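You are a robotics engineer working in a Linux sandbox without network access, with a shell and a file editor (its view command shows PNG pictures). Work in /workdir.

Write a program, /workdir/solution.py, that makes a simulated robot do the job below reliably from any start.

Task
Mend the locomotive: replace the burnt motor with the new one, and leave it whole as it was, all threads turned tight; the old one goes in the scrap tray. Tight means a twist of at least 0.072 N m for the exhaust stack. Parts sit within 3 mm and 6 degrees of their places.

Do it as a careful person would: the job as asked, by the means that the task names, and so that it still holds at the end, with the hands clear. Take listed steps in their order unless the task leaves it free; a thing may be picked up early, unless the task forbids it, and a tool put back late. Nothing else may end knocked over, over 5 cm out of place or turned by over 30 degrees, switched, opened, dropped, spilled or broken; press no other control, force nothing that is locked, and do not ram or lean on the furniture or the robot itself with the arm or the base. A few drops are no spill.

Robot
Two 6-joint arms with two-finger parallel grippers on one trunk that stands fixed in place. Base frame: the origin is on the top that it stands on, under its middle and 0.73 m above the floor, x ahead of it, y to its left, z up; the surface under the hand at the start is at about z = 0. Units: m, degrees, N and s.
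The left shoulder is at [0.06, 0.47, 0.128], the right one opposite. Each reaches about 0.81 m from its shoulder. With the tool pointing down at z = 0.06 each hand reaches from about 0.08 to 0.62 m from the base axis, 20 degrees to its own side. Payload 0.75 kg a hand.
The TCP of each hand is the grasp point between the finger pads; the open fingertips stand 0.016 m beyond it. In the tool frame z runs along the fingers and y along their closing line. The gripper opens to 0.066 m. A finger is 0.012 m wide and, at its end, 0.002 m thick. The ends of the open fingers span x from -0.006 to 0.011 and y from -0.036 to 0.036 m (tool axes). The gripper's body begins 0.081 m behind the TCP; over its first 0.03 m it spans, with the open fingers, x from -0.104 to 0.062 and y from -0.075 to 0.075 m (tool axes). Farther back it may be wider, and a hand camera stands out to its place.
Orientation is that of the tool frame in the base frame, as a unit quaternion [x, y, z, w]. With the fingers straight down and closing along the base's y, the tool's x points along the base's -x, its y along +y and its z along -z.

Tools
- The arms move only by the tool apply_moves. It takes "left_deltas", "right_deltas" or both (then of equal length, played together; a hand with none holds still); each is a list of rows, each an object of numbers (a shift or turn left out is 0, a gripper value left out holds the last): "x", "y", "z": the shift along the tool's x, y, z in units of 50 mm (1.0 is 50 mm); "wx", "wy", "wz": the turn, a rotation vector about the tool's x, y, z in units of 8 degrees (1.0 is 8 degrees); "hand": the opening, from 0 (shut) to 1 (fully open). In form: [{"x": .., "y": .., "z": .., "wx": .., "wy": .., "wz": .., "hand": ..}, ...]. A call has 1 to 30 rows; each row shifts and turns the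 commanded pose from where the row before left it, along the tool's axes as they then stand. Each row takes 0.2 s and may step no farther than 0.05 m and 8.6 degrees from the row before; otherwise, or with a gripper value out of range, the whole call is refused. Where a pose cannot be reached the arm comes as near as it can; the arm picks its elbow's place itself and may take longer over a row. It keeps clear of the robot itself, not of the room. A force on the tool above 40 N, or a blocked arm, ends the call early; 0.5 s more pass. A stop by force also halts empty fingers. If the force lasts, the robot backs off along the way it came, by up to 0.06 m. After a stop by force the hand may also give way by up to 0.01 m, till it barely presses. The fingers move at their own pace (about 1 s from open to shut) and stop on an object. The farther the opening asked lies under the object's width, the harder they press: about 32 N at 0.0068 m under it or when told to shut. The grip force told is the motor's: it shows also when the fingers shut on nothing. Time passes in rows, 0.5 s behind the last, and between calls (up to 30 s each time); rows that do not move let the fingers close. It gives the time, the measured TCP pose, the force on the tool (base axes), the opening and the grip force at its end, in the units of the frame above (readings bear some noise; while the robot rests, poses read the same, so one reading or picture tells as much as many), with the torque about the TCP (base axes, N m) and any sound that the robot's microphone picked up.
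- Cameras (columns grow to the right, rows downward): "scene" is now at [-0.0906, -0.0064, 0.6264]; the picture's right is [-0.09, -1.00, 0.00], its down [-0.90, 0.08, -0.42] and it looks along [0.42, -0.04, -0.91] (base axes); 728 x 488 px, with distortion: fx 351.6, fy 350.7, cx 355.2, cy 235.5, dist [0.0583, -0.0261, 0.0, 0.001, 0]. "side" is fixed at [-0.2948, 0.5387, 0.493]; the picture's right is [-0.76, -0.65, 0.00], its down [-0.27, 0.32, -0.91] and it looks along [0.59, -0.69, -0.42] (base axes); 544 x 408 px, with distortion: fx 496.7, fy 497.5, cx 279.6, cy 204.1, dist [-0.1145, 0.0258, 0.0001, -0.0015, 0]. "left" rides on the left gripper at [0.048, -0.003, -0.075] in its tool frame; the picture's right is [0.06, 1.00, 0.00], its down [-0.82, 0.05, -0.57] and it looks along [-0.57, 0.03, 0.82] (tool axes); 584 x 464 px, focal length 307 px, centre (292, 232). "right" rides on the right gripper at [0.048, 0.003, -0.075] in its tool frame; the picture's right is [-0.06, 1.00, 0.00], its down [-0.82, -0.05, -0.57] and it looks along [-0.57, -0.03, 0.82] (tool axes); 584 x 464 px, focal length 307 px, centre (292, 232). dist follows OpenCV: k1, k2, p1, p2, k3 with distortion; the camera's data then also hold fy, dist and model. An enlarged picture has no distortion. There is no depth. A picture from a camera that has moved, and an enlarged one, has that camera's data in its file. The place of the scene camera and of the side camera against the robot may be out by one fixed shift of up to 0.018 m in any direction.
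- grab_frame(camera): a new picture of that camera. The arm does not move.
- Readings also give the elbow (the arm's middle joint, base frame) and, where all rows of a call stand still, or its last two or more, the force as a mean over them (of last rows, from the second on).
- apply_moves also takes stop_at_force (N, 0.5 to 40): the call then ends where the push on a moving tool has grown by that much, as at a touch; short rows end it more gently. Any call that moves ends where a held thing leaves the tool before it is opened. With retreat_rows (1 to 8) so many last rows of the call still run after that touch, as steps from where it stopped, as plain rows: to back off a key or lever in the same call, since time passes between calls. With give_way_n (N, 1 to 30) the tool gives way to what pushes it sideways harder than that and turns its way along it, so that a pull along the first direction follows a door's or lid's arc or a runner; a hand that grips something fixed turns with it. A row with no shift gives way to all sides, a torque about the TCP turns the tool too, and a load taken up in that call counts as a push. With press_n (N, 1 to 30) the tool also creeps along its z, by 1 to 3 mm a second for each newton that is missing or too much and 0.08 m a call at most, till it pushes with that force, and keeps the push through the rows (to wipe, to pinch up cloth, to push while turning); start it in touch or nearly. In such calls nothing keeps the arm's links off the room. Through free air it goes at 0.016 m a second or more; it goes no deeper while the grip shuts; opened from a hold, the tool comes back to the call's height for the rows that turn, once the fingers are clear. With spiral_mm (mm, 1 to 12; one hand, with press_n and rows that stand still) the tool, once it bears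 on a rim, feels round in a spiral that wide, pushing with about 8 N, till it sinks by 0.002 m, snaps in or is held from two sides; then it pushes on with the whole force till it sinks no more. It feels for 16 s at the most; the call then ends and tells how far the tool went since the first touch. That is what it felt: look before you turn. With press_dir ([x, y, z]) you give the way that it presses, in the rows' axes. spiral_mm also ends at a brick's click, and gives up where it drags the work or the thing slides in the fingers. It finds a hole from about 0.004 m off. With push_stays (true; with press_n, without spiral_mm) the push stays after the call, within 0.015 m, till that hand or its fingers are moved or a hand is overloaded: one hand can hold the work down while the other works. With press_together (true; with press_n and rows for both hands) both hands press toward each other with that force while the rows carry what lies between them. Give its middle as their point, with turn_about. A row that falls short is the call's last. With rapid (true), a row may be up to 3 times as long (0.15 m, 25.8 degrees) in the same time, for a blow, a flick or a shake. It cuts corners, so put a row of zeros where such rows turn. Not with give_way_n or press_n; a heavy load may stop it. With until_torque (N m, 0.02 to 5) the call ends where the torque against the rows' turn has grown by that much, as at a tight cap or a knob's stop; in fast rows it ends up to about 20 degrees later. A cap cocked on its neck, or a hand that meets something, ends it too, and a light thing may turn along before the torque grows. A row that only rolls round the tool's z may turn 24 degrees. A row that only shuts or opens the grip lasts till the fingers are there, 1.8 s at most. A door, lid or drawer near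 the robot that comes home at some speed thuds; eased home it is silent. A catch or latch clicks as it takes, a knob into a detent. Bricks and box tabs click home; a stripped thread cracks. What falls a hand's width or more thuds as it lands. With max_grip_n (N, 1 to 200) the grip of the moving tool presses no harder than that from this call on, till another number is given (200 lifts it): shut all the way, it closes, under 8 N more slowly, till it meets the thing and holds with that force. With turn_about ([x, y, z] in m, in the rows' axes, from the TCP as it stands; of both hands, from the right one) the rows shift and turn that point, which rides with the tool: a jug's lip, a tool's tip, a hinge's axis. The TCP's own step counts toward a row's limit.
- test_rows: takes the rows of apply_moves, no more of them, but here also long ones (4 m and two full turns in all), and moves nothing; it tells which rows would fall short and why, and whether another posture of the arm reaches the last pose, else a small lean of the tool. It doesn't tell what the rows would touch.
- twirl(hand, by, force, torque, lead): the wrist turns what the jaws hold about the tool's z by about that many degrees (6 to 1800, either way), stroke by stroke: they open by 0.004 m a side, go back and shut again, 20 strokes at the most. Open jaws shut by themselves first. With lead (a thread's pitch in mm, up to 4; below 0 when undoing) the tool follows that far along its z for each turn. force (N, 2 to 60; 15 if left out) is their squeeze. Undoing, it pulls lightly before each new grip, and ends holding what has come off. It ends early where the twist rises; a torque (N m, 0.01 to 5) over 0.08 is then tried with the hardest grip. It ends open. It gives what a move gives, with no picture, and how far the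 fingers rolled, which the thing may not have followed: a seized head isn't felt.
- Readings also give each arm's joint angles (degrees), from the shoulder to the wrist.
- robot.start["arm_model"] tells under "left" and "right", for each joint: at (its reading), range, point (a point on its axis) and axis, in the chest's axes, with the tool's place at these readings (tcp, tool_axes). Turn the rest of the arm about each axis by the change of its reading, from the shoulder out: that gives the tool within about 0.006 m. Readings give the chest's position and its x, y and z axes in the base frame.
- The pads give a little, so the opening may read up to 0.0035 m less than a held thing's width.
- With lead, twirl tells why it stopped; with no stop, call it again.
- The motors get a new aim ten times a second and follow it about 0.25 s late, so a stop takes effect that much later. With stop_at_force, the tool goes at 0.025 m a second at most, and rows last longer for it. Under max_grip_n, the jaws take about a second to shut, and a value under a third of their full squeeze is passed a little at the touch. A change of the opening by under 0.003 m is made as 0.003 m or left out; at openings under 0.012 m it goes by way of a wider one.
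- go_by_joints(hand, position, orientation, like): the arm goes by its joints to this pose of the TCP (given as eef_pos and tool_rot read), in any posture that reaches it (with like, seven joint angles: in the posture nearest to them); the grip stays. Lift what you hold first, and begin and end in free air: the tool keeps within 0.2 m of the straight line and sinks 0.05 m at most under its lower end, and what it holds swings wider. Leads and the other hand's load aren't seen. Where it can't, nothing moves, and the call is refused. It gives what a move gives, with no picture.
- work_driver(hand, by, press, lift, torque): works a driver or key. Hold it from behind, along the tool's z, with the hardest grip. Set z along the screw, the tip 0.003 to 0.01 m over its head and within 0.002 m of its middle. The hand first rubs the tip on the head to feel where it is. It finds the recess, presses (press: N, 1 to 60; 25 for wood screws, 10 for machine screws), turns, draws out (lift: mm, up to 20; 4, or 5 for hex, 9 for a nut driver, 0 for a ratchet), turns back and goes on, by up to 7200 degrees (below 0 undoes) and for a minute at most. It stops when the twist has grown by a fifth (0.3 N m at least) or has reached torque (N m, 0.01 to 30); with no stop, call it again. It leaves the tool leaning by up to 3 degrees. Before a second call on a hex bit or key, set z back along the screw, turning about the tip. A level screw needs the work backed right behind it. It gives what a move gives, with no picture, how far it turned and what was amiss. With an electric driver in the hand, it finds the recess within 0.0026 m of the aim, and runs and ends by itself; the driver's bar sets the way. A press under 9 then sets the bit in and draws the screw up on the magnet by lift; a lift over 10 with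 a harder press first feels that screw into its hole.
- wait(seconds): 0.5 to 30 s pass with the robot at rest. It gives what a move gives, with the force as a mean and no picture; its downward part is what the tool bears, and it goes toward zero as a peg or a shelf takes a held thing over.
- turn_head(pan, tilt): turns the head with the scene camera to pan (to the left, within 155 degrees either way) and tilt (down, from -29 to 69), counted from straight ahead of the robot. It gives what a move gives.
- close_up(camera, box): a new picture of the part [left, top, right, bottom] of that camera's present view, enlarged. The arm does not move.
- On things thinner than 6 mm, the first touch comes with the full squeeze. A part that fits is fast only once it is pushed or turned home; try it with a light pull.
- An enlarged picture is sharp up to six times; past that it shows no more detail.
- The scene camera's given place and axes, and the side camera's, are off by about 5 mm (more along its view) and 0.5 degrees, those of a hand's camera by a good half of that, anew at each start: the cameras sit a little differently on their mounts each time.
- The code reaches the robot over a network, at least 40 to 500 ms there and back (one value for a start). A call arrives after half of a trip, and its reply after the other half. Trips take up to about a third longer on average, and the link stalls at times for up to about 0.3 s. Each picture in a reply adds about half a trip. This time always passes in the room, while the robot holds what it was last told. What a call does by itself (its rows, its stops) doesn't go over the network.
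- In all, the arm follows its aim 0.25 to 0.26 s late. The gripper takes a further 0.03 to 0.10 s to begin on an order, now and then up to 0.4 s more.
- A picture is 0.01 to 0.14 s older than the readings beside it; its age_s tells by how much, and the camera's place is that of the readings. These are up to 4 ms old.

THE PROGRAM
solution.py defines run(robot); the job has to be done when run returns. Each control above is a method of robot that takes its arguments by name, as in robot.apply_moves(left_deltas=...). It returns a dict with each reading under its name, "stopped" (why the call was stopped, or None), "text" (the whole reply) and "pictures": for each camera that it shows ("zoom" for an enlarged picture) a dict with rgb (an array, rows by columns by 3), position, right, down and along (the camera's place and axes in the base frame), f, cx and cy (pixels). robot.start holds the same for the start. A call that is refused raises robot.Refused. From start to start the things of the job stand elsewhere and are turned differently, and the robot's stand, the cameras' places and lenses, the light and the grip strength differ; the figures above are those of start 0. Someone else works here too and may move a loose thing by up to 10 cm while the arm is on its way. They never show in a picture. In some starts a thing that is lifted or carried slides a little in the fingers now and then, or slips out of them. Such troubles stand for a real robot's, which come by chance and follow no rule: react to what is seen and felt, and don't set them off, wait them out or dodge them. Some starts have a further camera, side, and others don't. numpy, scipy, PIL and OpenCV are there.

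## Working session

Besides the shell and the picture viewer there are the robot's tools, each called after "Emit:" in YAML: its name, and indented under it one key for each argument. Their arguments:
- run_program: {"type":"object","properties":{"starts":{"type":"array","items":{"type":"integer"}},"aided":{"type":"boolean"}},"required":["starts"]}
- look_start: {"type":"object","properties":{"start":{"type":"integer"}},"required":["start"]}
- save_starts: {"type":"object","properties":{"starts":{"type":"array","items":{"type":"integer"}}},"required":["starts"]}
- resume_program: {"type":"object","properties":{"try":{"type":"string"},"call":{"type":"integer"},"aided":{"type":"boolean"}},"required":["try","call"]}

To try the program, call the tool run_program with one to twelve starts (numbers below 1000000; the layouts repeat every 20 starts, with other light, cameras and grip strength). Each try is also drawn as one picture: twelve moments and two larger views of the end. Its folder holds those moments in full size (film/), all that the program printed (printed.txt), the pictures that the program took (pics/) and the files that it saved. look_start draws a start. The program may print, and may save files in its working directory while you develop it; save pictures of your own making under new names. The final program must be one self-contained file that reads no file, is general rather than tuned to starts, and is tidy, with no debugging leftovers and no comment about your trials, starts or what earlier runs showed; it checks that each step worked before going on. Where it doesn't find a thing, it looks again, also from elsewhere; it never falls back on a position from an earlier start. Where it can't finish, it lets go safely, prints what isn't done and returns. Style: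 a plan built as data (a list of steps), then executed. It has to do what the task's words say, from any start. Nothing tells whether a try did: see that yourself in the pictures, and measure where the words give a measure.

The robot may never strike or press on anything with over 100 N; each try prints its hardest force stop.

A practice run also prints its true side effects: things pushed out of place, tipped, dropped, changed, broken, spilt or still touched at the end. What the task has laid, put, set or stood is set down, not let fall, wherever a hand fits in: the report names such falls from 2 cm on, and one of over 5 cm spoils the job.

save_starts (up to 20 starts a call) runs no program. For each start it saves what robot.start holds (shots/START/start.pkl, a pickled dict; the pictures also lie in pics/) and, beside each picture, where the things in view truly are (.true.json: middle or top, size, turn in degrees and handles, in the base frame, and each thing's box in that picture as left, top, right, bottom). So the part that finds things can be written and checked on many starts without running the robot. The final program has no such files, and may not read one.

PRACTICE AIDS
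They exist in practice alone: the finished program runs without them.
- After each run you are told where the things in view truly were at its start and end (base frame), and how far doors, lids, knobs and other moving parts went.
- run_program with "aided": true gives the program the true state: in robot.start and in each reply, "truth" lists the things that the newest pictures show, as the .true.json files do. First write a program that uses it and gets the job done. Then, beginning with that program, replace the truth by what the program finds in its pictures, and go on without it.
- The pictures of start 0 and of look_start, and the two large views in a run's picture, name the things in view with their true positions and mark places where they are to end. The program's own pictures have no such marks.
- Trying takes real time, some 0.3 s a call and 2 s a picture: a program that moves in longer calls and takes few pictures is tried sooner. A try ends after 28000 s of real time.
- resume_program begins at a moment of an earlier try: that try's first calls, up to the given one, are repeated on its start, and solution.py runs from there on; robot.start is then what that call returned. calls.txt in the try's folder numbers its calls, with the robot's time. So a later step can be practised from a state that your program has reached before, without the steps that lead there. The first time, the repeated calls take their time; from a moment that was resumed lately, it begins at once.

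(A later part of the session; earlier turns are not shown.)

```bash
cd /workdir; cat src/g_job.py
```

```text
# ------------------------------------------------------------------------------------ job

WILD, ROUGH, FAIR, FINE = spread(12, 6, 2, 4), spread(10, 3.5, 1, 4), spread(4, 4, 3, 3), spread(1.5, 1, 0.4, 0.7)
IN_FINGERS = np.r_[np.array([2.5, 0.5, 2.5]) * MM, np.radians([1.0, 4.0, 0.8])]
SLID = IN_FINGERS * [3, 1, 3, 1, 4, 1]
VANTAGE = {LOCO: (0.03, 0.18), TRAY: (0.04, 0.16), REST: (0.02, 0.14), BONNET: (0.01, 0.13)}
REACH = (0.21, 0.59)
FARTHEST = 0.69
SWING = 150
STROKE_LEAD = 0.8 * MM


class Job:
    def __init__(self, robot):
        self.link, self.bench = Link(robot), Bench()
        self.arms = [Arm(self.link, side) for side in ("right", "left")]
        self.arm, self.held, self.in_hand, self.width = self.arms[0], None, None, None

    # Moving about

    def bulk(self):
        """The room that the hand takes with what it holds, in the tool's frame."""
        if self.held:
            return hand_boxes(self.arm.width) + [carry(self.in_hand, SHAPES[self.held].corners)]
        return hand_boxes(FULL_OPENING)

    def roomy(self, T):
        return self.arm.joints_for(T) is not None and clearance(self.bench.obstacles(), T, self.bulk()) > 0.012

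    def travel(self, target, opening=None):
        """Up, over whatever stands between, and down; a part is carried slowly and no higher than it takes."""
        floor, pace = (0.035, 0.015) if self.held else (0.07, 0.03)
        margin = 0.009 if self.held and self.arm is self.arms[0] else 0.022
        here, things, bulk, height = self.arm.tool, self.bench.things(4 * MM), self.bulk(), 0.0
        for T in [here] + self.arm.line(self.arm.q, target, 0.008):
            A = shifted(T, z=max(0, height - T[2, 3]))
            while lowest(A, bulk) < floor or clearance(things, A, bulk) < margin:
                A = shifted(A, z=5 * MM)
                height = A[2, 3]
        over = [self.arm.stretched(shifted(T, z=height - T[2, 3])) for T in (here, target) if T[2, 3] < height]
        self.arm.go(*over, target, pace=pace, opening=opening)

    def withdraw(self):
        place = self.arm.pivots[0] * [1, 0.85, 0] + [0.22, 0, 0.26]
        target = pose(place, pointing_down(self.arm.bearing(pose(place))))
        if gap(self.arm.tool, target)[0] > 0.03:
            self.travel(target, opening=None if self.held else FULL_OPENING)

    def use(self, arm):
        if arm is not self.arm:
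            self.withdraw()
            self.arm = arm
        if not arm.calibrated:
            self.calibrate()

    def nearer_arm(self, T):
        return min(self.arms, key=lambda arm: arm.span(T))

    def worker(self):
        """The arm that reaches every seat of the locomotive."""
        for arm in self.arms:
            if all(arm.gets_to(self.bench.seat(name) @ part.grip.pose) for name, part in PARTS.items()):
                return arm
        raise Trouble("neither hand reaches all of the locomotive")

    # Finding things

    def note(self, name, fit):
        """Keeps a convincing fit; a thing that looks the same from both ends keeps its heading."""
        if not convincing(fit):
            return False
        T, before = fit.pose, self.bench.at.get(name)
        if name == STACK:
            T = T @ pose(turn=spin("z", -heading(inv(before) @ T)))
        elif name in (TRAY, REST, BONNET, BATTERY, CLIP) and before is not None and T[:3, 0] @ before[:3, 0] < 0:
            T = T @ HALF_TURN
        self.bench.move(name, T)
        return True

    def screen(self, view, name):
        """Tells the view what may stand in front of the thing."""
        view.screens = self.bench.screens(but=name) + [arm.screen() for arm in self.arms]
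        if self.held not in (None, name):
            view.screens.append((SHAPES[self.held], self.arm.tool @ self.in_hand, 1.5 * MM))
        return view

    def sight(self, name, unsure, view=None):
        """Looks for a thing about where it was, with the hand's camera."""
        shape, guess = self.bench.shape(name), self.bench.at[name]
        view = view or self.arm.view(carry(guess, shape.corners), 0.006 + 2.5 * unsure[0])
        guess = level(guess) if lean(guess) < 3 else guess
        return self.note(name, self.screen(view, name).locate(shape, guess, in_axes(guess, unsure)))

    def sweep(self, name, view):
        place = self.bench.at[name][:3, 3] * [1, 1, 0]
        return self.note(name, self.screen(view, name).sweep(self.bench.shape(name), place, 0.11))

    def search(self, name):
        """Looks for a thing round where it was, with the scene camera."""
        self.withdraw()
        camera = told_camera(self.link.picture("scene"))
        picture = self.link.framed("scene", carry(inv(camera), self.bench.at[name][None, :3, 3]), 0.14)
        return self.sweep(name, View(picture))

    def vantage(self, name):
        back, height = VANTAGE.get(name, (0.0, 0.095))
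        for turn in (0, 180, 90, -90):
            for side in (-0.1, 0.1) if self.held == BONNET else (0,):
                for extra in (0, 0.04):
                    T = pose(self.bench.at[name][:3, 3], spin("z", heading(self.bench.at[name]) + turn))
                    T = self.arm.stretched(T @ pose([back + extra, side, height + extra], pointing_down(180)))
                    if self.roomy(T):
                        return T
        raise Trouble(f"the {self.arm.side} hand cannot get over the {name}")

    def find(self, name):
        """Brings the hand over a thing and sees where it is, looking farther afield if it has moved."""
        for _ in range(0 if name in self.bench.astray else 4):
            before = self.bench.at[name]
            self.travel(self.vantage(name), opening=None if self.held else FULL_OPENING)
            self.check_hold()
            if self.sight(name, ROUGH if self.arm.calibrated else WILD) or self.sweep(name, self.arm.view()):
                distance, angle = gap(before, self.bench.at[name])
                if distance < 0.02 and angle < 15:
                    return
            elif not self.search(name):
                break
        if name not in PARTS or not self.hunt(name):
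            raise Trouble(f"the {name} was not found")

    def views_of(self, name, T, height, radius):
        """Pictures of the place where a part may lie at T, from three sides that give a clear view."""
        if self.arm.span(T) > FARTHEST:
            self.use(self.nearer_arm(T))
        arm, probe = self.arm, carry(T, SHAPES[name].skin(SHAPES[name].size / 5))
        stands, headings = [], []
        for yaw, z in product(range(0, 360, 30), (height, height + 0.04)):
            A = arm.stretched(pose(probe.mean(0), spin("z", yaw)) @ pose([0.013 - 0.47 * z, 0, z], pointing_down(0)))
            if self.roomy(A):
                hidden = self.bench.hidden((A @ arm.mount)[:3, 3], probe, name).mean()
                stands.append((hidden + 2 * z + 0.3 * abs(wrap(yaw - arm.bearing(T))) / 180, yaw, A))
        for _ in stands[:3]:
            _, yaw, A = min(stands, key=lambda s: s[0] + sum(max(0, 1 - abs(wrap(s[1] - yaw)) / 100) for yaw in headings))
            headings.append(yaw)
            self.travel(A, opening=FULL_OPENING)
            yield self.screen(arm.view(probe, radius), name)

    def spots(self, name, views):
        """Poses of a part where its colour shows in the views: the likeliest, by their strength and nearness."""
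        shape, (colour, radius), last, found = SHAPES[name], LOOSE[name].spot, self.bench.at[name][:3, 3], []
        for view in views:
            eye = view.camera[:3, 3]
            view.screens = self.bench.lookalikes(colour, name) + [arm.screen() for arm in self.arms]
            for strength, place in sorted(view.blobs(colour, radius, self.bench.paper), key=first)[-5:]:
                foot = self.bench.surface(eye, place, name)
                place = foot + (eye - foot) * shape.middle[2] / (eye - foot)[2]
                found.append((-strength / (1 + (norm((place - last)[:2]) / 0.25) ** 2),
                              shifted(shape.laid(-Z), *place[:2], foot[2])))
        return [T for _, T in sorted(found, key=first)[:8]]

    def leads(self, name):
        """Where to look for a lost part: where it was, where the hand's camera sees its colour, on the deck, farther off."""
        yield self.bench.at[name]
        yield from self.spots(name, self.views_of(name, self.bench.at[name], 0.21, 0.5))
        yield self.bench.seat(name)
        for x in (-0.015, 0.06):
            yield self.bench.seat(name) @ pose([x, 0, 0] - PARTS[name].seat[:3, 3] * X)
        self.stand_clear()
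        yield from self.spots(name, [View(self.link.picture("scene"))])

    def study(self, name, lead):
        """Looks closely at one place. Tells how well the part fits there, and how it then lies."""
        shape, rests = SHAPES[name], [side for _, *sides in LOOSE[name].rests for side in sides]
        views, T, score = [], lead, 0.0
        for view in self.views_of(name, lead, 0.08 + 0.6 * shape.size, 0.5 * shape.size):
            views.append(view)
            rival = view.tumbled(shape, T if score > 0.6 else lead, rests).pose
            _, T, score = max((agreement(views, shape, A) for A in (T, rival)), key=first)
        if score > 0.45:
            turns = [shape.turned(spin("xz", turn)) for turn in product(range(0, 360, 30), (0, 180))]
            _, T, score = max((agreement(views, shape, T @ turn) for turn in turns), key=first)
        return score, T

    def hunt(self, name):
        """Finds a part that has gone astray, however it lies; the more places are tried, the less it takes to convince."""
        self.bench.lose(name)
        places, best = [], (0.0, None)
        for lead in self.leads(name):
            if all(norm(lead[:3, 3] - place) > 0.2 * SHAPES[name].size for place in places):
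                places.append(lead[:3, 3])
                best = max(best, self.study(name, lead), key=first)
                if best[0] > max(0.8 - 0.03 * len(places), 0.58):
                    self.bench.put(name, best[1])
                    return True
        return False

    def survey(self):
        """Clears the view, and finds the things and the leaflet with the scene camera."""
        self.stand_clear()
        for pan in (None, 0, 25, -25):
            if pan is not None:
                self.link.call("turn_head", pan=pan, tilt=60)
            view = View(self.link.picture("scene"))
            for name, colour, height in ((LOCO, "yellow", 0.07), (TRAY, "red", 0.01), (REST, "blue", 0.006)):
                for place in [p for p in view.patches(colour, height) if 0 < p[0] < 0.65 and abs(p[1]) < 0.55][:3]:
                    if name not in self.bench.at:
                        self.note(name, self.screen(view, name).sweep(self.bench.shape(name), place, 0.04))
            if all(name in self.bench.at for name in (LOCO, TRAY, REST)):
                break
        else:
            raise Trouble("the locomotive, the tray and the motor's rest were not all found")
        view.screens = self.bench.screens(margin=8 * MM)
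        self.bench.paper = view.paper_foot()
        for name in (TRAY, REST):
            T = self.bench.at[name]
            if abs(wrap(heading(T) - self.nearer_arm(T).bearing(T))) < 90:
                self.bench.at[name] = T @ HALF_TURN
        self.bench.at[NEW_MOTOR] = self.bench.at[REST]
        self.search(NEW_MOTOR)

    def calibrate(self):
        """Learns how the arm's readings are out, from looks at one thing with the wrist turned this way and that."""
        arm = self.arm
        marks = (LOCO, REST, TRAY) if arm is self.arms[0] else (REST, LOCO, TRAY)
        name = min(marks, key=lambda name: max(arm.span(self.bench.at[name]), REACH[1]))
        unsure = spread(0.5, 0.5, 0.25, 0.2) if name == LOCO else spread(0.6, 0.8, 0.5, 0.2)
        arm.find_camera()
        mount, sightings = arm.mount, []
        self.find(name)
        for roll, back, side, rise in ((0, 0, 0, 0.02), (-70, 0, 0.03, 0), (0, 0.06, 0, 0), (70, 0, -0.03, 0),
                                       (-70, 0.03, -0.03, 0.02), (70, 0.03, 0.03, 0.02), (0, 0.04, 0.04, 0.04)):
            T = self.bench.at[name]
            T = pose(T[:3, 3] * [1, 1, 0], spin("z", arm.bearing(T))) @ pose([-back, side, VANTAGE[name][1] + rise])
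            T = T @ pose(turn=spin("z", roll)) @ pose([-0.02, 0, 0], pointing_down(0))
            if not self.roomy(T):
                continue
            self.travel(T)
            if not self.sight(name, WILD):
                sightings = []
                self.find(name)
                continue
            sightings.append((arm.q, inv(arm.tool @ arm.mount) @ self.bench.at[name]))
            stand, misfit = arm.calibrate(sightings, mount, unsure)
            self.bench.move(name, stand)
            if len(sightings) >= 4 and misfit < 0.3 * len(sightings):
                arm.calibrated = True
                return
        raise Trouble(f"the {arm.side} arm could not be set true")

    # Handling parts

    def gripping(self):
        return self.arm.width > self.width - 5 * MM

    def check_hold(self, view=None):
        """Makes sure that the part is still in the fingers; given a view, sees how it sits in them."""
        name = self.held
        if name and not self.gripping():
            raise Trouble(f"the {name} slipped out of the fingers")
        if name and view:
            self.screen(view, name)
            near, far = (view.locate(SHAPES[name], self.arm.tool @ self.in_hand, in_axes(self.in_hand, unsure))
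                         for unsure in (IN_FINGERS, SLID))
            fit = far if merit_of(far) > merit_of(near) + 0.05 else near
            if convincing(fit):
                self.in_hand = inv(self.arm.tool) @ fit.pose
            elif near.length > 0.6:
                self.bench.astray.add(name)
                raise Trouble(f"the {name} does not show in the fingers")

    def well_held(self):
        part = PARTS[self.held]
        return (abs(untwist(self.in_hand @ part.grip.pose)) < part.leeway).all()

    def hold(self, name, grip):
        """Notes that the fingers have the part; they square it across their closing line."""
        seen = untwist(inv(grip.pose) @ inv(self.bench.where(name)) @ self.arm.tool)
        self.held, self.in_hand, self.width = name, inv(grip.pose @ twist(seen * [1, 0, 1, 0, 1, 0])), grip.width
        self.bench.take(name)

    def over_seat(self):
        """How far the held part is over its seat."""
        return (inv(self.bench.seat(self.held)) @ self.arm.tool @ self.in_hand)[2, 3]

    def choose(self, name, rather):
        """The best way to take a part as it lies: the arm (that one, if it can), the part's pose and the grip."""
        T, owner = self.bench.where(name), self.bench.owner(name)
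        fine = self.bench.things(2.5 * MM, owner)
        obstacles = np.vstack([fine[norm(fine - T[:3, 3], axis=1) < 0.09], self.bench.obstacles(but=owner)])
        obstacles, least, best = obstacles[obstacles[:, 2] > 0.012], np.inf, None
< truncated lines 291-313 >
... not where it was")
            if gap(T, self.bench.where(name))[0] < 4 * MM:
                break
        self.arm.go(self.bench.where(name) @ grip.pose, pace=0.005)
        self.arm.settle(self.bench.where(name) @ grip.pose, (0.5 if name == STACK else 0.9) * MM)

    def grasp(self, name, width):
        self.arm.shut(PARTS[name].squeeze)
        if abs(self.arm.width + 1 * MM - width) > 3 * MM:
            self.bench.lose(name)
            raise Trouble(f"the fingers did not close on the {name}")

    def comes_off(self):
        """Pulls lightly at the held part and tells whether the locomotive stays behind; if not, lets it down again."""
        start, stand, before = self.arm.tool, self.bench.at[LOCO], self.over_seat()
        self.arm.go(shifted(start, z=0.011), pace=0.003, learn=False)
        free = self.sight(LOCO, spread(2, 4, 2, 1)) and self.over_seat() > before + 4 * MM
        self.bench.move(LOCO, stand)
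        if not free:
            self.arm.go(start, pace=0.003, learn=False)
            self.bench.fit(self.held)
            self.held = None
        return free

    def lift(self):
        self.arm.go(self.arm.stretched(shifted(self.arm.tool, z=0.02)), pace=0.006)
        self.bench.astray.discard(self.held)
        self.check_hold(self.arm.view())

    def pick(self, name, rather):
        """Takes a part up, with that arm if it can."""
        arm = self.arm if name in self.bench.astray else self.choose(name, rather)[0]
        for _ in self.arms:
            self.use(arm)
            self.find(self.bench.owner(name))
            arm, lie, grip = self.choose(name, rather)
            if arm is self.arm:
                break
        else:
            raise Trouble(f"the {name} has moved out of the {self.arm.side} hand's reach")
        if name not in self.bench.fitted:
            self.bench.put(name, lie)
        self.reach_for(name, grip)
        self.grasp(name, grip.width)
        aside = self.bench.from_under(name)
        self.hold(name, grip)
        if aside.any():
            arm.go(shifted(arm.tool, *aside + 2 * MM * Z), pace=0.003, learn=False)
        if name not in (CLIP, STACK) or gap(self.bench.seat(name), arm.tool @ self.in_hand)[0] > 0.01:
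            arm.go(shifted(arm.tool, z=0.011), pace=0.003, learn=False)
        elif not self.comes_off():
            raise Trouble(f"the {name} does not come off")
        self.lift()

    def fetch(self, name, arm=None):
        """Gets a part well into a hand (that arm's, if one is named), if need be by putting it down and taking it anew."""
        for _ in range(6):
            self.pick(name, arm or self.arm)
            if arm in (None, self.arm) and self.well_held():
                return
            self.park(arm or self.arm)
        raise Trouble(f"the {name} does not come to sit well in the hand")

    def release(self):
        arm, name, self.held = self.arm, self.held, None
        arm.relax()
        self.bench.put(name, arm.tool @ self.in_hand)
        arm.open(opening_for(self.width))
        arm.go(shifted(arm.tool, *way_out(arm.tool, carry(self.bench.at[name], SHAPES[name].corners))), pace=0.008)

    def set_down(self, place):
        T, corners = self.arm.stretched(shifted(place @ inv(self.in_hand), z=0.009)), [SHAPES[self.held].corners]
        self.travel(shifted(T, z=lowest(place, corners) + 0.009 - lowest(T @ self.in_hand, corners)))
        self.check_hold()
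        self.arm.lower(0.03)
        self.release()

    def free_spot(self, corners, hands):
        """A clear place on the table, near at hand, for a part with these corners and for each (arm, tool pose) at it."""
        obstacles, here, boxes, spots = self.bench.obstacles(), self.arm.tool, hand_boxes(opening_for(self.width)), []
        (_, giving), (taker, _) = hands
        for x, y in product(np.arange(0.02, 0.55, 0.015), np.arange(-0.44, 0.45, 0.015)):
            spans = [arm.span(pose([x, y, 0])) for arm, _ in hands]
            if REACH[0] < min(spans) and max(spans) < REACH[1]:
                cost = norm([x, y] - here[:2, 3]) + 3 * max(0, max(spans) - 0.48)
                spots += [(cost + 0.0005 * abs(wrap(yaw + heading(giving) - heading(here))), x, y, yaw)
                          for yaw in range(0, 360, 30)]

        def rooms(T):
            yield clearance(obstacles, T, [corners]) - 0.008
            for arm, tool in hands:
                yield clearance(obstacles, T @ tool, boxes)
                yield arm.elbow_room(obstacles, T)
            high = [shifted(A, z=0.17 - A[2, 3]) for A in (here, T @ giving)]
            for t in (0.5, 0.75, 1):
                yield clearance(obstacles, blend(*high, t), boxes)
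            yield REACH[1] + 0.008 - taker.span(T)
            yield float(all(arm.gets_to(T @ tool) for arm, tool in hands))

        best, most = None, 0.008
        for _, x, y, yaw in sorted(spots):
            T = pose([x, y, 0], spin("z", yaw))
            if all(room > most for room in rooms(T)):
                best, most = T, min(rooms(T))
                if most > 0.027:
                    break
        if best is None:
            raise Trouble(f"there is no room to put the {self.held} down")
        return best

    def park(self, taker):
        """Puts the held part on the table, as near to upright as the grip allows, where that arm can take it again."""
        name, grip = self.held, Grip(inv(self.in_hand), self.width)
        _, lie, rest = best_rest(name, grip)
        _, twin, again = (ways_to_take(name, rest) or [(0, lie, grip)])[0]
        spot = self.free_spot(carry(rest, SHAPES[name].corners), [(self.arm, lie @ grip.pose), (taker, twin @ again.pose)])
        self.set_down(spot @ lie)
        if lean(lie) > 3:
            self.bench.put(name, spot @ rest)
            self.bench.lose(name)

    def offer(self):
        """Lowers the held part by sight till it rests in its seat."""
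        arm, name = self.arm, self.held
        entry = PARTS[name].entry

        def at_height(height):
            return self.bench.seat(name) @ pose([0, 0, height]) @ inv(self.in_hand)

        def hover():
            return arm.true_tool(arm.nodded(arm.joints_for(at_height(entry - 1 * MM), arm.q), -4.5 * MM))

        def look():
            view = arm.view()
            self.check_hold(view)
            if not self.well_held():
                raise Trouble(f"the {name} has slid in the fingers")
            if not self.sight(LOCO, FINE, view) and name != BONNET:
                raise Trouble("the locomotive is not where it was")

        if name == BONNET:
            self.find(LOCO)
            self.travel(at_height(0.085) @ pose([0.003, 0, 0]))
            arm.settle(at_height(0.085) @ pose([0.003, 0, 0]), 1.5 * MM)
            arm.go(at_height(0.047) @ pose([0.003, 0, 0]), pace=0.006)
            look()
            arm.settle(at_height(0.036), 1 * MM, 0.04)
        else:
            self.travel(at_height(0.03))
            look()
        for _ in range(3):
            arm.go(hover(), pace=0.005)
            look()
            arm.settle(hover(), 0.5 * MM, self.in_hand[2, 3])
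            arm.lower(entry + 0.012)
            if self.over_seat() < PARTS[name].proud:
                return
        raise Trouble(f"the {name} does not go into its seat")

    def confirm(self, name, slack=0.0):
        """Sees whether the part sits where it belongs in the locomotive, or at most that much higher; tells how high."""
        self.bench.put(name, shifted(self.bench.seat(name), z=slack / 2))
        self.bench.lose(name)
        self.travel(self.vantage(LOCO), opening=FULL_OPENING)
        view = self.arm.view(carry(self.bench.at[LOCO], SHAPES[LOCO].corners))
        if not self.sight(LOCO, FINE, view):
            raise Trouble("the locomotive is not where it was")
        if not self.sight(name, spread(1.5, 2, 2, 2), view):
            raise Trouble(f"the {name} does not show at its place")
        rise = np.clip(self.bench.at[name][2, 3] - self.bench.seat(name)[2, 3], 0, slack)
        distance, angle = gap(shifted(self.bench.seat(name), z=rise), self.bench.at[name])
        if distance > 2.5 * MM or angle > 4:
            raise Trouble(f"the {name} does not sit right")
        self.bench.fit(name)
        return rise

    def regrip(self, name, roll, rise):
        """Opens round a part that is so far up its thread, rolls the wrist to that angle and shuts again."""
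        arm, seat, grip = self.arm, self.bench.seat(name), PARTS[name].grip
        arm.open(opening_for(grip.width))
        arm.roll(roll)
        arm.settle(seat @ pose([0, 0, rise], spin("z", heading(arm.tool) - heading(seat))) @ grip.pose, 1.2 * MM)
        self.grasp(name, grip.width)

    def make_ready(self, name):
        """Fits again what belongs under a part, if that has had to come out."""
        for below in BUILD[:BUILD.index(name)]:
            if below not in self.bench.fitted:
                self.fit(below)

    # The steps

    def bring_near(self, name):
        worker = self.worker()
        if self.choose(name, worker)[0] is not worker:
            self.pick(name, worker)
            self.park(worker)

    def unscrew(self, name):
        if name not in self.bench.fitted:
            return
        grip = PARTS[name].grip
        self.use(self.worker())
        self.find(LOCO)
        self.reach_for(name, grip)
        for stroke in range(12):
            self.regrip(name, SWING, min(stroke / 6, 1) * THREAD_LENGTH)
            self.arm.roll(-SWING)
            if stroke >= 6:
                self.bench.put(name, self.arm.tool @ inv(grip.pose))
                self.hold(name, grip)
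                if self.comes_off():
                    break
        else:
            raise Trouble(f"the {name} does not come off")
        self.lift()
        self.park(self.arm)

    def lay_aside(self, name):
        if name in self.bench.fitted:
            self.pick(name, self.worker())
            self.park(self.arm)

    def scrap(self, name):
        def berth():
            return level(self.bench.at[TRAY]) @ pose([0.007, 0, 0.004])

        over = berth() @ PARTS[name].grip.pose
        self.fetch(name, next((arm for arm in self.arms if arm.gets_to(over)), self.nearer_arm(over)))
        self.travel(self.arm.stretched(shifted(berth() @ inv(self.in_hand), z=0.045)))
        if not self.sight(TRAY, WILD):
            self.find(TRAY)
        self.set_down(berth())
        self.find(name)
        if (abs(carry(inv(berth()) @ self.bench.at[name], SHAPES[name].middle) - SHAPES[name].middle) > [0.03, 0.025, 0.008]).any():
            raise Trouble(f"the {name} does not lie in the tray")
        self.bench.astray.discard(name)

    def fit(self, name):
        self.make_ready(name)
        self.fetch(name, self.worker())
        self.link.snapped = False
        self.offer()
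        home = name != CLIP or self.arm.press(34)
        self.release()
        if not home:
            self.bench.lose(name)
            raise Trouble(f"the {name} does not snap home")
        self.confirm(name)

    def screw_on(self, name):
        if name not in self.bench.fitted:
            self.make_ready(name)
            self.fetch(name, self.worker())
            self.offer()
            self.release()
        arm, grip, idle = self.arm, PARTS[name].grip, [0.03]
        rise = self.confirm(name, THREAD_LENGTH)
        self.reach_for(name, Grip(shifted(grip.pose, z=rise), grip.width))
        for stroke in range(12):
            self.regrip(name, -SWING, max(rise - stroke * STROKE_LEAD, 0))
            if not arm.roll(SWING - 25, step=11, until_torque=0.05):
                idle.append(arm["torque"][2])
            elif arm.wring(np.median(idle) + 0.1):
                break
        else:
            raise Trouble(f"the {name} does not come tight")
        arm.open(opening_for(grip.width))
        self.confirm(name)

    def stand_clear(self):
        for self.arm in self.arms[::-1]:
            self.withdraw()

    # When something goes wrong

    def empty_hand(self):
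        """Notes a part that has slipped out, puts down one that is still held, and opens the fingers."""
        arm, name = self.arm, self.held
        arm.call("wait", seconds=1)
        if name and not self.gripping():
            arm.shut(PARTS[name].squeeze)
            self.bench.astray.add(name)
            self.width = arm.width
            if arm.width < 2 * MM:
                place = carry(arm.tool @ self.in_hand, SHAPES[name].middle)
                foot = self.bench.surface(place, place * [1, 1, 0], name)
                self.bench.put(name, shifted(SHAPES[name].laid(-Z, self.arm.tool[:3, :3] @ self.in_hand[:3, :3]), *foot))
                self.held = None
        if self.held:
            self.park(arm)
        else:
            arm.relax()
            arm.open(min(FULL_OPENING, arm.width + 0.014))

    def recover(self):
        """Empties the hand, stands each part that has gone astray on the table again, and checks the locomotive."""
        self.empty_hand()
        if self.arm is self.arms[0] and self.arm.calibrated:
            self.find(LOCO)
        for name in sorted(self.bench.astray):
            self.fetch(name)
            self.park(self.arm)
        if NEW_MOTOR in self.bench.fitted and STACK not in self.bench.fitted:
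            self.use(self.worker())
            self.confirm(self.bench.fitted[-1])

    def give_up(self):
        """Puts down what is held and takes the hands away, as far as that can be done."""
        for action in (self.empty_hand, self.stand_clear):
            try:
                action()
            except Trouble as trouble:
                print(f"While stopping, {trouble}.")


PLAN = [
    ("find the things", Job.survey),
    ("put the new motor within reach", Job.bring_near, NEW_MOTOR),
    ("unscrew the exhaust stack", Job.unscrew, STACK),
    ("lift off the bonnet", Job.lay_aside, BONNET),
    ("lift out the battery pack", Job.lay_aside, BATTERY),
    ("pull off the motor clip", Job.lay_aside, CLIP),
    ("put the burnt motor in the scrap tray", Job.scrap, OLD_MOTOR),
    ("fit the new motor", Job.fit, NEW_MOTOR),
    ("press the motor clip home", Job.fit, CLIP),
    ("fit the battery pack", Job.fit, BATTERY),
    ("fit the bonnet", Job.fit, BONNET),
    ("screw the exhaust stack on tight", Job.screw_on, STACK),
    ("take the hands away", Job.stand_clear),
]
TRIES = 8


def attempt(job, title, step, *things):
    for tried in range(TRIES):
        try:
            if tried:
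                job.recover()
            step(job, *things)
            return True
        except Trouble as trouble:
            print(f"Trying to {title}: {trouble}.")
    return False


def run(robot):
    job = Job(robot)
    for done, entry in enumerate(PLAN):
        if not attempt(job, *entry):
            job.give_up()
            print("Not done: " + "; ".join(title for title, *_ in PLAN[done:]) + ".")
            return
    print("The locomotive is mended.")
```

```bash
cd /workdir; sed -n 285,318p src/g_job.py; cat src/f_bench.py; cat src/d_things.py
```

```text
    def choose(self, name, rather):
        """The best way to take a part as it lies: the arm (that one, if it can), the part's pose and the grip."""
        T, owner = self.bench.where(name), self.bench.owner(name)
        fine = self.bench.things(2.5 * MM, owner)
        obstacles = np.vstack([fine[norm(fine - T[:3, 3], axis=1) < 0.09], self.bench.obstacles(but=owner)])
        obstacles, least, best = obstacles[obstacles[:, 2] > 0.012], np.inf, None
        for cost, lie, grip in ways_to_take(name, T):
            if cost >= least:
                break
            at = lie @ grip.pose
            out = way_out(at, carry(lie, SHAPES[name].corners))
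            cost += tightness(min(hand(opening_for(grip.width)).distance(carry(inv(shifted(at, *shift)), obstacles))
                                  for shift in (0 * out, 0.3 * out, 0.6 * out, out, out + 0.04 * Z)))
            for arm in self.arms:
                total = cost + 1.5 * (arm is not rather)
                if total < least and arm.span(T) < FARTHEST and arm.gets_to(at) and arm.elbow_room(obstacles, at) > 0:
                    least, best = total, (arm, lie, grip)
        if best is None:
            raise Trouble(f"neither hand can get at the {name}")
        return best

    def reach_for(self, name, grip):
        """Brings the open fingers to the part's sides."""
        owner, astray = self.bench.owner(name), name in self.bench.astray
        for _ in range(3):
            T = self.bench.where(name)
            self.travel(shifted(T @ grip.pose, *way_out(T @ grip.pose, carry(T, SHAPES[name].corners))), opening_for(grip.width))
            if not self.sight(owner, FAIR if astray else FINE) and not astray:
                raise Trouble(f"the {owner} is not where it was")
            if gap(T, self.bench.where(name))[0] < 4 * MM:
                break
        self.arm.go(self.bench.where(name) @ grip.pose, pace=0.005)
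        self.arm.settle(self.bench.where(name) @ grip.pose, (0.5 if name == STACK else 0.9) * MM)

# ---------------------------------------------------------------------------------- bench

class Bench:
    """Where the things were last seen, which parts may since have gone astray, and the room between them."""

    def __init__(self):
        self.at = {}
        self.fitted = (OLD_MOTOR, CLIP, BATTERY, BONNET, STACK)
        self.astray, self.paper = set(), np.zeros((0, 3))

    def shape(self, name):
        return locomotive(self.fitted) if name == LOCO else SHAPES[name]

    def seat(self, name):
        return self.at[LOCO] @ PARTS[name].seat

    def owner(self, name):
        return LOCO if name in self.fitted else name

    def where(self, name):
        return self.seat(name) if name in self.fitted else self.at[name]

    def take(self, name):
        self.fitted = tuple(other for other in self.fitted if other != name)
        self.at.pop(name, None)

    def put(self, name, T):
        self.take(name)
        self.at[name] = T

    def lose(self, name):
        self.put(name, self.where(name))
        self.astray.add(name)

    def fit(self, name):
        self.take(name)
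        self.astray.discard(name)
        self.fitted += (name,)

    def bears(self, name, T):
        """Whether a pose is over a thing's footprint."""
        return (abs((inv(self.at[name]) @ T)[:2, 3]) < self.shape(name).corners.max(0)[:2]).all()

    def move(self, name, T):
        """Notes a thing's new place; parts that lie on it go along."""
        if name in self.at and name not in PARTS:
            shift = T @ inv(self.at[name])
            self.at.update({part: shift @ place for part, place in self.at.items() if part in PARTS and self.bears(name, place)})
        self.at[name] = T

    def screens(self, but=None, margin=1.5 * MM):
        return [(self.shape(name), T, margin) for name, T in self.at.items() if name != but]

    def lookalikes(self, colour, but):
        """As screens, those solids of the things that could be taken for that colour."""
        alike = MISTAKEN_FOR.get(colour, (colour,))
        found = [([solid for solid in shape.solids if solid[0] in alike], T) for shape, T, _ in self.screens(but)]
        return [(Shape(solids), T, 3 * MM) for solids, T in found if solids]

    def hidden(self, eye, points, but):
        return np.any([shape.hides(carry(inv(T), eye), carry(inv(T), points)) for shape, T, _ in self.screens(but)], axis=0)

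    def surface(self, eye, place, but):
        """Where the line from the eye to a place on the table first meets a thing, or else the table."""
        ray = place + np.outer(np.linspace(1, 0, 200), eye - place)
        return ray[max(0, np.sum(~self.hidden(eye, ray, but)) - 1)]

    def from_under(self, name):
        """The shortest level shift that takes a part out from under the locomotive."""
        points = carry(inv(self.at[LOCO]) @ self.where(name), SHAPES[name].skin(4 * MM))
        points, half = points[points[:, 2] < 0.03], SHAPES[LOCO].corners.max(0) + 3 * MM
        ways = [way * max(0, abs(way) @ half - (points @ way).min(initial=1)) for way in (X, -X, Y, -Y)]
        return self.at[LOCO][:3, :3] @ min(ways, key=norm)

    def things(self, grain, but=None):
        return np.vstack([carry(T, shape.skin(grain)) for shape, T, _ in self.screens(but)] + [np.zeros((1, 3))])

    def obstacles(self, grain=0.012, but=None):
        """Points on the things, on the robot's pole and on the leaflet, which leans back from its foot."""
        leaflet = [self.paper + [0.36 * z, 0, z] for z in np.arange(0, 0.3, 0.03)]
        return np.vstack([self.things(grain, but), POLE, *leaflet])


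def lowest(T, solids):
    return min(carry(T, corners)[:, 2].min() for corners in solids)


def clearance(obstacles, T, boxes):
    """How near the obstacles come to the boxes, which are given in the frame T."""
    points = carry(inv(T), obstacles)
    return min(norm(np.maximum(np.maximum(b.min(0) - points, points - b.max(0)), 0), axis=1).min() for b in boxes)


# --------------------------------------------------------------------------------- things

LOCO, TRAY, REST = "locomotive", "scrap tray", "motor rest"
STACK, BONNET, BATTERY, CLIP = "exhaust stack", "engine bonnet", "battery pack", "motor clip"
OLD_MOTOR, NEW_MOTOR = "burnt motor", "new motor"


def fingers(width):
    """What the fingers hide from the hand's camera, in the tool's frame."""
    blade = np.array([[10.3, 0, 16.2], [0, 0, 16.2], [10.3, 2, 16.2], [0, 2, 16.2], [16.2, 16, -15], [-12, 16, -15],
                      [-23.5, 6, -48], [-23.5, 30, -48], [16, 6, -20]])
    carriage = np.array([[16.2, 8, -15], [16.2, 17, -15], [27, 4, -50], [27, 45, -50], [0, 4, -70], [0, 45, -70],
                         [-20, 6, -45], [29, 4, -62], [29, 45, -62]])
    apart = [0, width / 2 / MM, 0]
    return Shape(coloured(None, both_sides(blade + apart, carriage + apart)))


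def finger_edges(width):
    line = np.array([[15.75, 15.95, -15], [10.05, 1.72, 16], [10.05, -0.13, 16], [0.05, -0.13, 16], [-20.55, 5.6, -40]])
    return Shape([], both_sides(line + [0, width / 2 / MM, 0]))


def chassis():
    roof = [(40 * u, 111 - 7 * u * u) for u in np.linspace(-1, 1, 9)] + [(40, 102), (-40, 102)]
    cab = [box(-92, -40, -37, 37, 38, 76.5)] + both_sides(box(-92, -87, 32, 37, 76.5, 102), box(-45, -40, 32, 37, 76.5, 102))
    cradle = (both_sides(bevelled(-22, 22, 14.5, 18, 38, 46.1, 1.2), *both_ends(bevelled(10.5, 14.5, 18, 22.5, 38, 46.1, 1.5)))
              + both_ends(bevelled(20, 23.3, -15.6, 15.6, 38, 44.4, 1.2)))
    blocks = both_sides(*both_ends(bevelled(48, 58.5, 15, 24.5, 38, 45, 2.5)))
    post = [lathe(68, (5, 38), (5, 80)), lathe(68, (2.9, 80), (2.9, 95.5), (1.9, 98))]
    return Shape(coloured("grey", [box(-95, 95, -38, 38, 33.5, 38)] + post) + coloured("yellow", cab)
                 + coloured("pale", [prism(-95, -39, roof), box(48, 55, -9, 9, 38, 54)])
                 + coloured("red", both_ends(box(95, 99, -38, 38, 12, 38)))
                 + coloured("black", both_ends(box(99, 108, -9, 9, 20, 31)))
                 + coloured("dark", cradle, [22, 0, 0]) + coloured("dark", blocks, [26, 0, 0]))


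def motor(can, cap):
    flank = np.linspace(-1, 1, 7) * np.arcsin(11 / 14)
    body = [(side * 14 * np.cos(a), 11 + 14 * np.sin(a)) for side in (1, -1) for a in flank]
    worm = [(4.6 * np.cos(a), 11 + 4.6 * np.sin(a)) for a in np.arange(16) * np.pi / 8]
    return Shape([(can, prism(-20, 14, body)), (cap, prism(14, 20, body))]
                 + coloured("brass", [prism(-40, -23.6, worm)] + both_sides(box(20, 25.4, 3.5, 6.5, 10, 12))))


def clip():
    return Shape(coloured("pale", [box(-30.1, 30.1, -22.5, 22.5, 23, 26)]
                          + both_sides(bevelled(-27.8, 27.8, 16.5, 20.1, 26, 30.5, 1.2), box(-10, 10, 18.5, 22.4, 0, 23))
                          + both_ends(bevelled(26.5, 30.1, -20.1, 20.1, 26, 30.5, 1.2))))


def bonnet():
    hole = lathe(42, (4.3, 54.1))
    rim = np.array([[59, 25, -0.1], [59, -25, -0.1], [-59, -25, -0.1], [-59, 25, -0.1]])
    grille = np.array([[62.1, 20, 7], [62.1, -20, 7], [62.1, -20, 47], [62.1, 20, 47]])
    louvres = [np.array([[x - 10, 28.5, z], [x + 10, 28.5, z]]) for x in (-36, 0, 36) for z in (25.7, 41.9)]
    return Shape([("yellow", box(-62, 62, -28, 28, 0, 54))],
                 [np.vstack([ring, ring[:1]]) for ring in (hole, rim, grille)] + both_sides(*louvres))


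SHAPES = {
    LOCO: chassis(),
    TRAY: Shape(coloured("red", [box(-61, 61, -46, 46, 0, 4)] + both_sides(box(-65, 65, 46, 50, 0, 26))
                         + both_ends(box(61, 65, -50, 50, 0, 26)))),
    REST: Shape(coloured("blue", [box(-55, 55, -35, 35, 0, 6)] + both_sides(box(-30, 30, 17, 23, 6, 10)))),
    STACK: Shape(coloured("black", [lathe(0, (9.7, 0), (9.7, 19), (5, 22.3)), lathe(0, (5, 22.3), (5, 36))])),
    BONNET: bonnet(),
    BATTERY: Shape([("green", np.vstack([box(-26, 26, -16, 16, 2, 14), box(-24, 24, -14, 14, 0, 16)]))],
                   both_sides(*[np.array([[-24, y, 16.1], [24, y, 16.1]]) for y in (5.0, 5.6)])),
    CLIP: clip(),
    OLD_MOTOR: motor("black", "black"),
    NEW_MOTOR: motor("pale", "blue"),
}


Grip = namedtuple("Grip", "pose width")
Part = namedtuple("Part", "seat grip squeeze entry proud leeway")


def part(seat, grip, width, squeeze, entry, proud, leeway=(6, 5, 6, 6)):
    """Where a part sits in the locomotive, how it is held, how far over its seat it meets its guides,
    how far over it it may stand once it is in them, and how far it may be out of place in the fingers."""
    return Part(pose(np.array(seat) * MM), Grip(pose(np.array(grip) * MM, pointing_down(180)), width * MM),
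                squeeze, entry * MM, proud * MM, spread(*leeway))


PARTS = {
    STACK: part(seat=(68, 0, 92), grip=(0, 0, 21), width=19.4, squeeze=30, entry=6, proud=6.5, leeway=(1.8, 5, 2.5, 90)),
    BONNET: part(seat=(26, 0, 38), grip=(-2, 0, 44), width=56, squeeze=22, entry=9, proud=3),
    BATTERY: part(seat=(22, 0, 64), grip=(-3, 0, 22), width=32, squeeze=20, entry=4.5, proud=2.2),
    CLIP: part(seat=(22, 0, 38), grip=(-3, 0, 32), width=45, squeeze=32, entry=8, proud=3.5),
    OLD_MOTOR: part(seat=(22, 0, 38), grip=(-3, 0, 25.5), width=28, squeeze=22, entry=6.4, proud=4.1),
    NEW_MOTOR: part(seat=(22, 0, 38), grip=(-3, 0, 25.5), width=28, squeeze=22, entry=6.4, proud=4.1),
}
BUILD = (NEW_MOTOR, CLIP, BATTERY, BONNET, STACK)
THREAD_LENGTH = 5 * MM

# How a part is dealt with once it has fallen. spot: its most telling colour and the radius of that.
# rests: the sides that it can lie on, the best first, each group with how far off it may be let go.
# pinches: the line that the fingers close along, the width there, how doubtful that hold is, and
# points between the pads. twins: the turns that leave the part as it was.
Loose = namedtuple("Loose", "spot rests pinches twins", defaults=[[np.eye(3)]])
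X, Y, Z = np.eye(3)


def lattice(xs, ys, zs):
    return list(product(xs, ys, zs))


def loose_motor(spot):
    can, rim = lattice((-13, 0, 13), [0], [11]), lattice([0], (-12.5, 12.5), [11]) + lattice([0], (-8, 0, 8), (1.8, 20.2))
    pinches = [(spin("x", roll) @ Y, 28, 0, can) for roll in (0, 20, -20, 40, -40)] + [(Z, 22, 0, can), (X, 40, 1.5, rim)]
    rolled = [spin("x", roll) @ -Z for roll in (53, -53, 127, -127)]
    return Loose(spot, [(24, -Z, Z), (8, *rolled), (8, Y, -Y)], pinches, [np.eye(3), spin("x", 180)])


LOOSE = {
    STACK: Loose(("sooty", 9 * MM), [(12, -Z), (44, X, -X)],
                 [(Y, 19.4, 0, [(0, 0, 6), (0, 0, 13)]), (Y, 10, 1, [(0, 0, 31)]), (Z, 36, 1, [(0, 0, 18)])],
                 [spin("z", turn) for turn in range(0, 360, 15)]),
    BONNET: Loose(("yellow", 28 * MM), [(20, -Z), (8, X, -X), (20, Y, -Y), (20, Z)],
                  [(Y, 56, 0, lattice((-52, -26, 0, 26, 52), [0], (12, 42))),
                   (Z, 54, 0.3, lattice((-52, -26, 0, 26, 52), (-20, 20), [27]))]),
    BATTERY: Loose(("green", 14 * MM), [(40, -Z), (8, X, -X, Y, -Y), (40, Z)],
                   [(Y, 32, 0, lattice((-19, 0, 19), [0], (6, 10))), (X, 52, 0, lattice([0], (-10, 0, 10), (6, 10))),
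                    (Z, 16, 0, lattice((-18, 0, 18), (-8, 8), [8]))]),
    CLIP: Loose(("white", 16 * MM), [(12, -Z), (36, spin("y", 49) @ -Z, spin("y", -49) @ -Z), (8, Y, -Y), (40, Z)],
                [(Y, 45, 0, [(0, 0, 9), (0, 0, 18)]), (Y, 45, 1.5, lattice((-22, 22), [0], [24.5])),
                 (X, 60, 0.8, lattice([0], (-15, 0, 15), [25])), (X, 20, 0.6, lattice([0], (-20.4, 20.4), [8]))]),
    OLD_MOTOR: loose_motor(("sooty", 13 * MM)),
    NEW_MOTOR: loose_motor(("blue", 5 * MM)),
}


@cache
def locomotive(fitted):
    """The locomotive with those of its parts that can show."""
    showing = [name for name in fitted if name in (BONNET, STACK) or BONNET not in fitted]
    return joined([(SHAPES[LOCO], np.eye(4))] + [(SHAPES[name], PARTS[name].seat) for name in showing])


POLE = lathe(0, (50, 15), *[(30, z) for z in range(40, 450, 40)], sides=16) * MM


# ---------------------------------------------------------------------------------- grips

FULL_OPENING = 0.066
FINGERTIPS, PADS = pose([0, 0, 0.016]), pose([0.005, 0, 0.012])
HALF_TURN = pose(turn=spin("z", 180))
MOST_TILT, MOST_SLANT = 62, 36


def opening_for(width):
    return min(width + 12 * MM, FULL_OPENING)


def hand_boxes(opening):
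    """The room that the fingers, their rail and the cameras' boom take, in the tool's frame."""
    half = opening / 2 / MM
    return [box(-12, 17, -half - 16, half + 16, -15, 16) * MM, box(-24, 30, -half - 32, half + 32, -48, -15) * MM,
            box(-40, 40, -77, 77, -250, -60) * MM, box(-104, 62, -28, 28, -250, -75) * MM]


@cache
def hand(opening):
    return Shape(fingers(opening).solids + coloured(None, [corners / MM for corners in hand_boxes(opening)[2:]]))


def tightness(room):
    """What it costs to work with so little room; light things and the soft arm give a little."""
    return np.inf if room < -4 * MM else 0.7 * max(0, 3 - room / MM) + 5 * max(0, -room / MM)


def strain(T, width, floor=0.0):
    """What it costs to have the hand lean as it does at T, so near the floor."""
    tilt = 180 - lean(T)
    if tilt > MOST_TILT or abs(T[2, 1]) > np.sin(np.radians(MOST_SLANT)):
        return np.inf
    return (tilt / 64) ** 2 + tightness((hand(opening_for(width)).corners @ T[2, :3]).min() + T[2, 3] - floor)


def way_out(T, corners):
    """The shift, along the fingers' faces and as steeply up as they allow, that takes them clear of a part."""
    way = unit(Z - T[:3, 1] * T[2, 1])
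    return way * max(0.033, ((corners - (T @ FINGERTIPS)[:3, 3]) @ way).max() + 2 * MM)


def best_rest(name, grip):
    """How the hand best lays down a part held so: the cost, its pose as it is let go, and as it comes to rest."""
    shape, rests, hanging = SHAPES[name], LOOSE[name].rests, grip.pose[:3, 2]
    ways = [(3 * len(rests), hanging, hanging)]
    for rank, (slack, *sides) in enumerate(rests):
        for side in [side for side in sides if side @ hanging > np.cos(np.radians(MOST_TILT + slack))]:
            axis = unit(np.cross(side, hanging))
            for short in range(0, slack + 1, 4):
                down = Rotation.from_rotvec(axis * np.radians(short)).apply(side)
                ways.append((3 * rank + short / slack + strain(shape.laid(down) @ grip.pose, grip.width), down, side))
    cost, down, side = min(ways, key=first)
    return cost, shape.laid(down), shape.laid(side, shape.laid(down)[:3, :3])


@cache
def grips(name):
    """(cost, grip) of the ways to hold a part: the usual one, and pinches by how near to upright they can bring it."""
    shape, usual = SHAPES[name], PARTS[name].grip
    found = [(-4, usual), (-3, Grip(HALF_TURN @ usual.pose, usual.width))]
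    for line, width, doubt, points in LOOSE[name].pinches:
        for point, sign, angle in product(np.array(points) * MM, (1, -1), range(0, 360, 8)):
            grip = Grip(pose(point, swing(Y, sign * line).as_matrix() @ spin("y", angle)) @ inv(PADS), width * MM)
            if hand(grip.width + 3 * MM).distance(carry(inv(grip.pose), shape.skin(3 * MM))) > 0.4 * MM:
                found.append((best_rest(name, grip)[0] + doubt + 6 * norm(point - shape.middle), grip))
    return found


def ways_to_take(name, T):
    """(cost, pose of the part, grip) for the grips that suit a part as it lies at T, the best first."""
    shape, ways = SHAPES[name], []
    low = lowest(T, [shape.corners])
    for twin in LOOSE[name].twins:
        lie = T @ shape.turned(twin)
        ways += [(cost + strain(lie @ grip.pose, grip.width, low * (low < 0.012)) + 0.01 * norm(twin - np.eye(3)), lie, grip)
                 for cost, grip in grips(name)]
    return sorted((way for way in ways if way[0] < np.inf), key=first)
```

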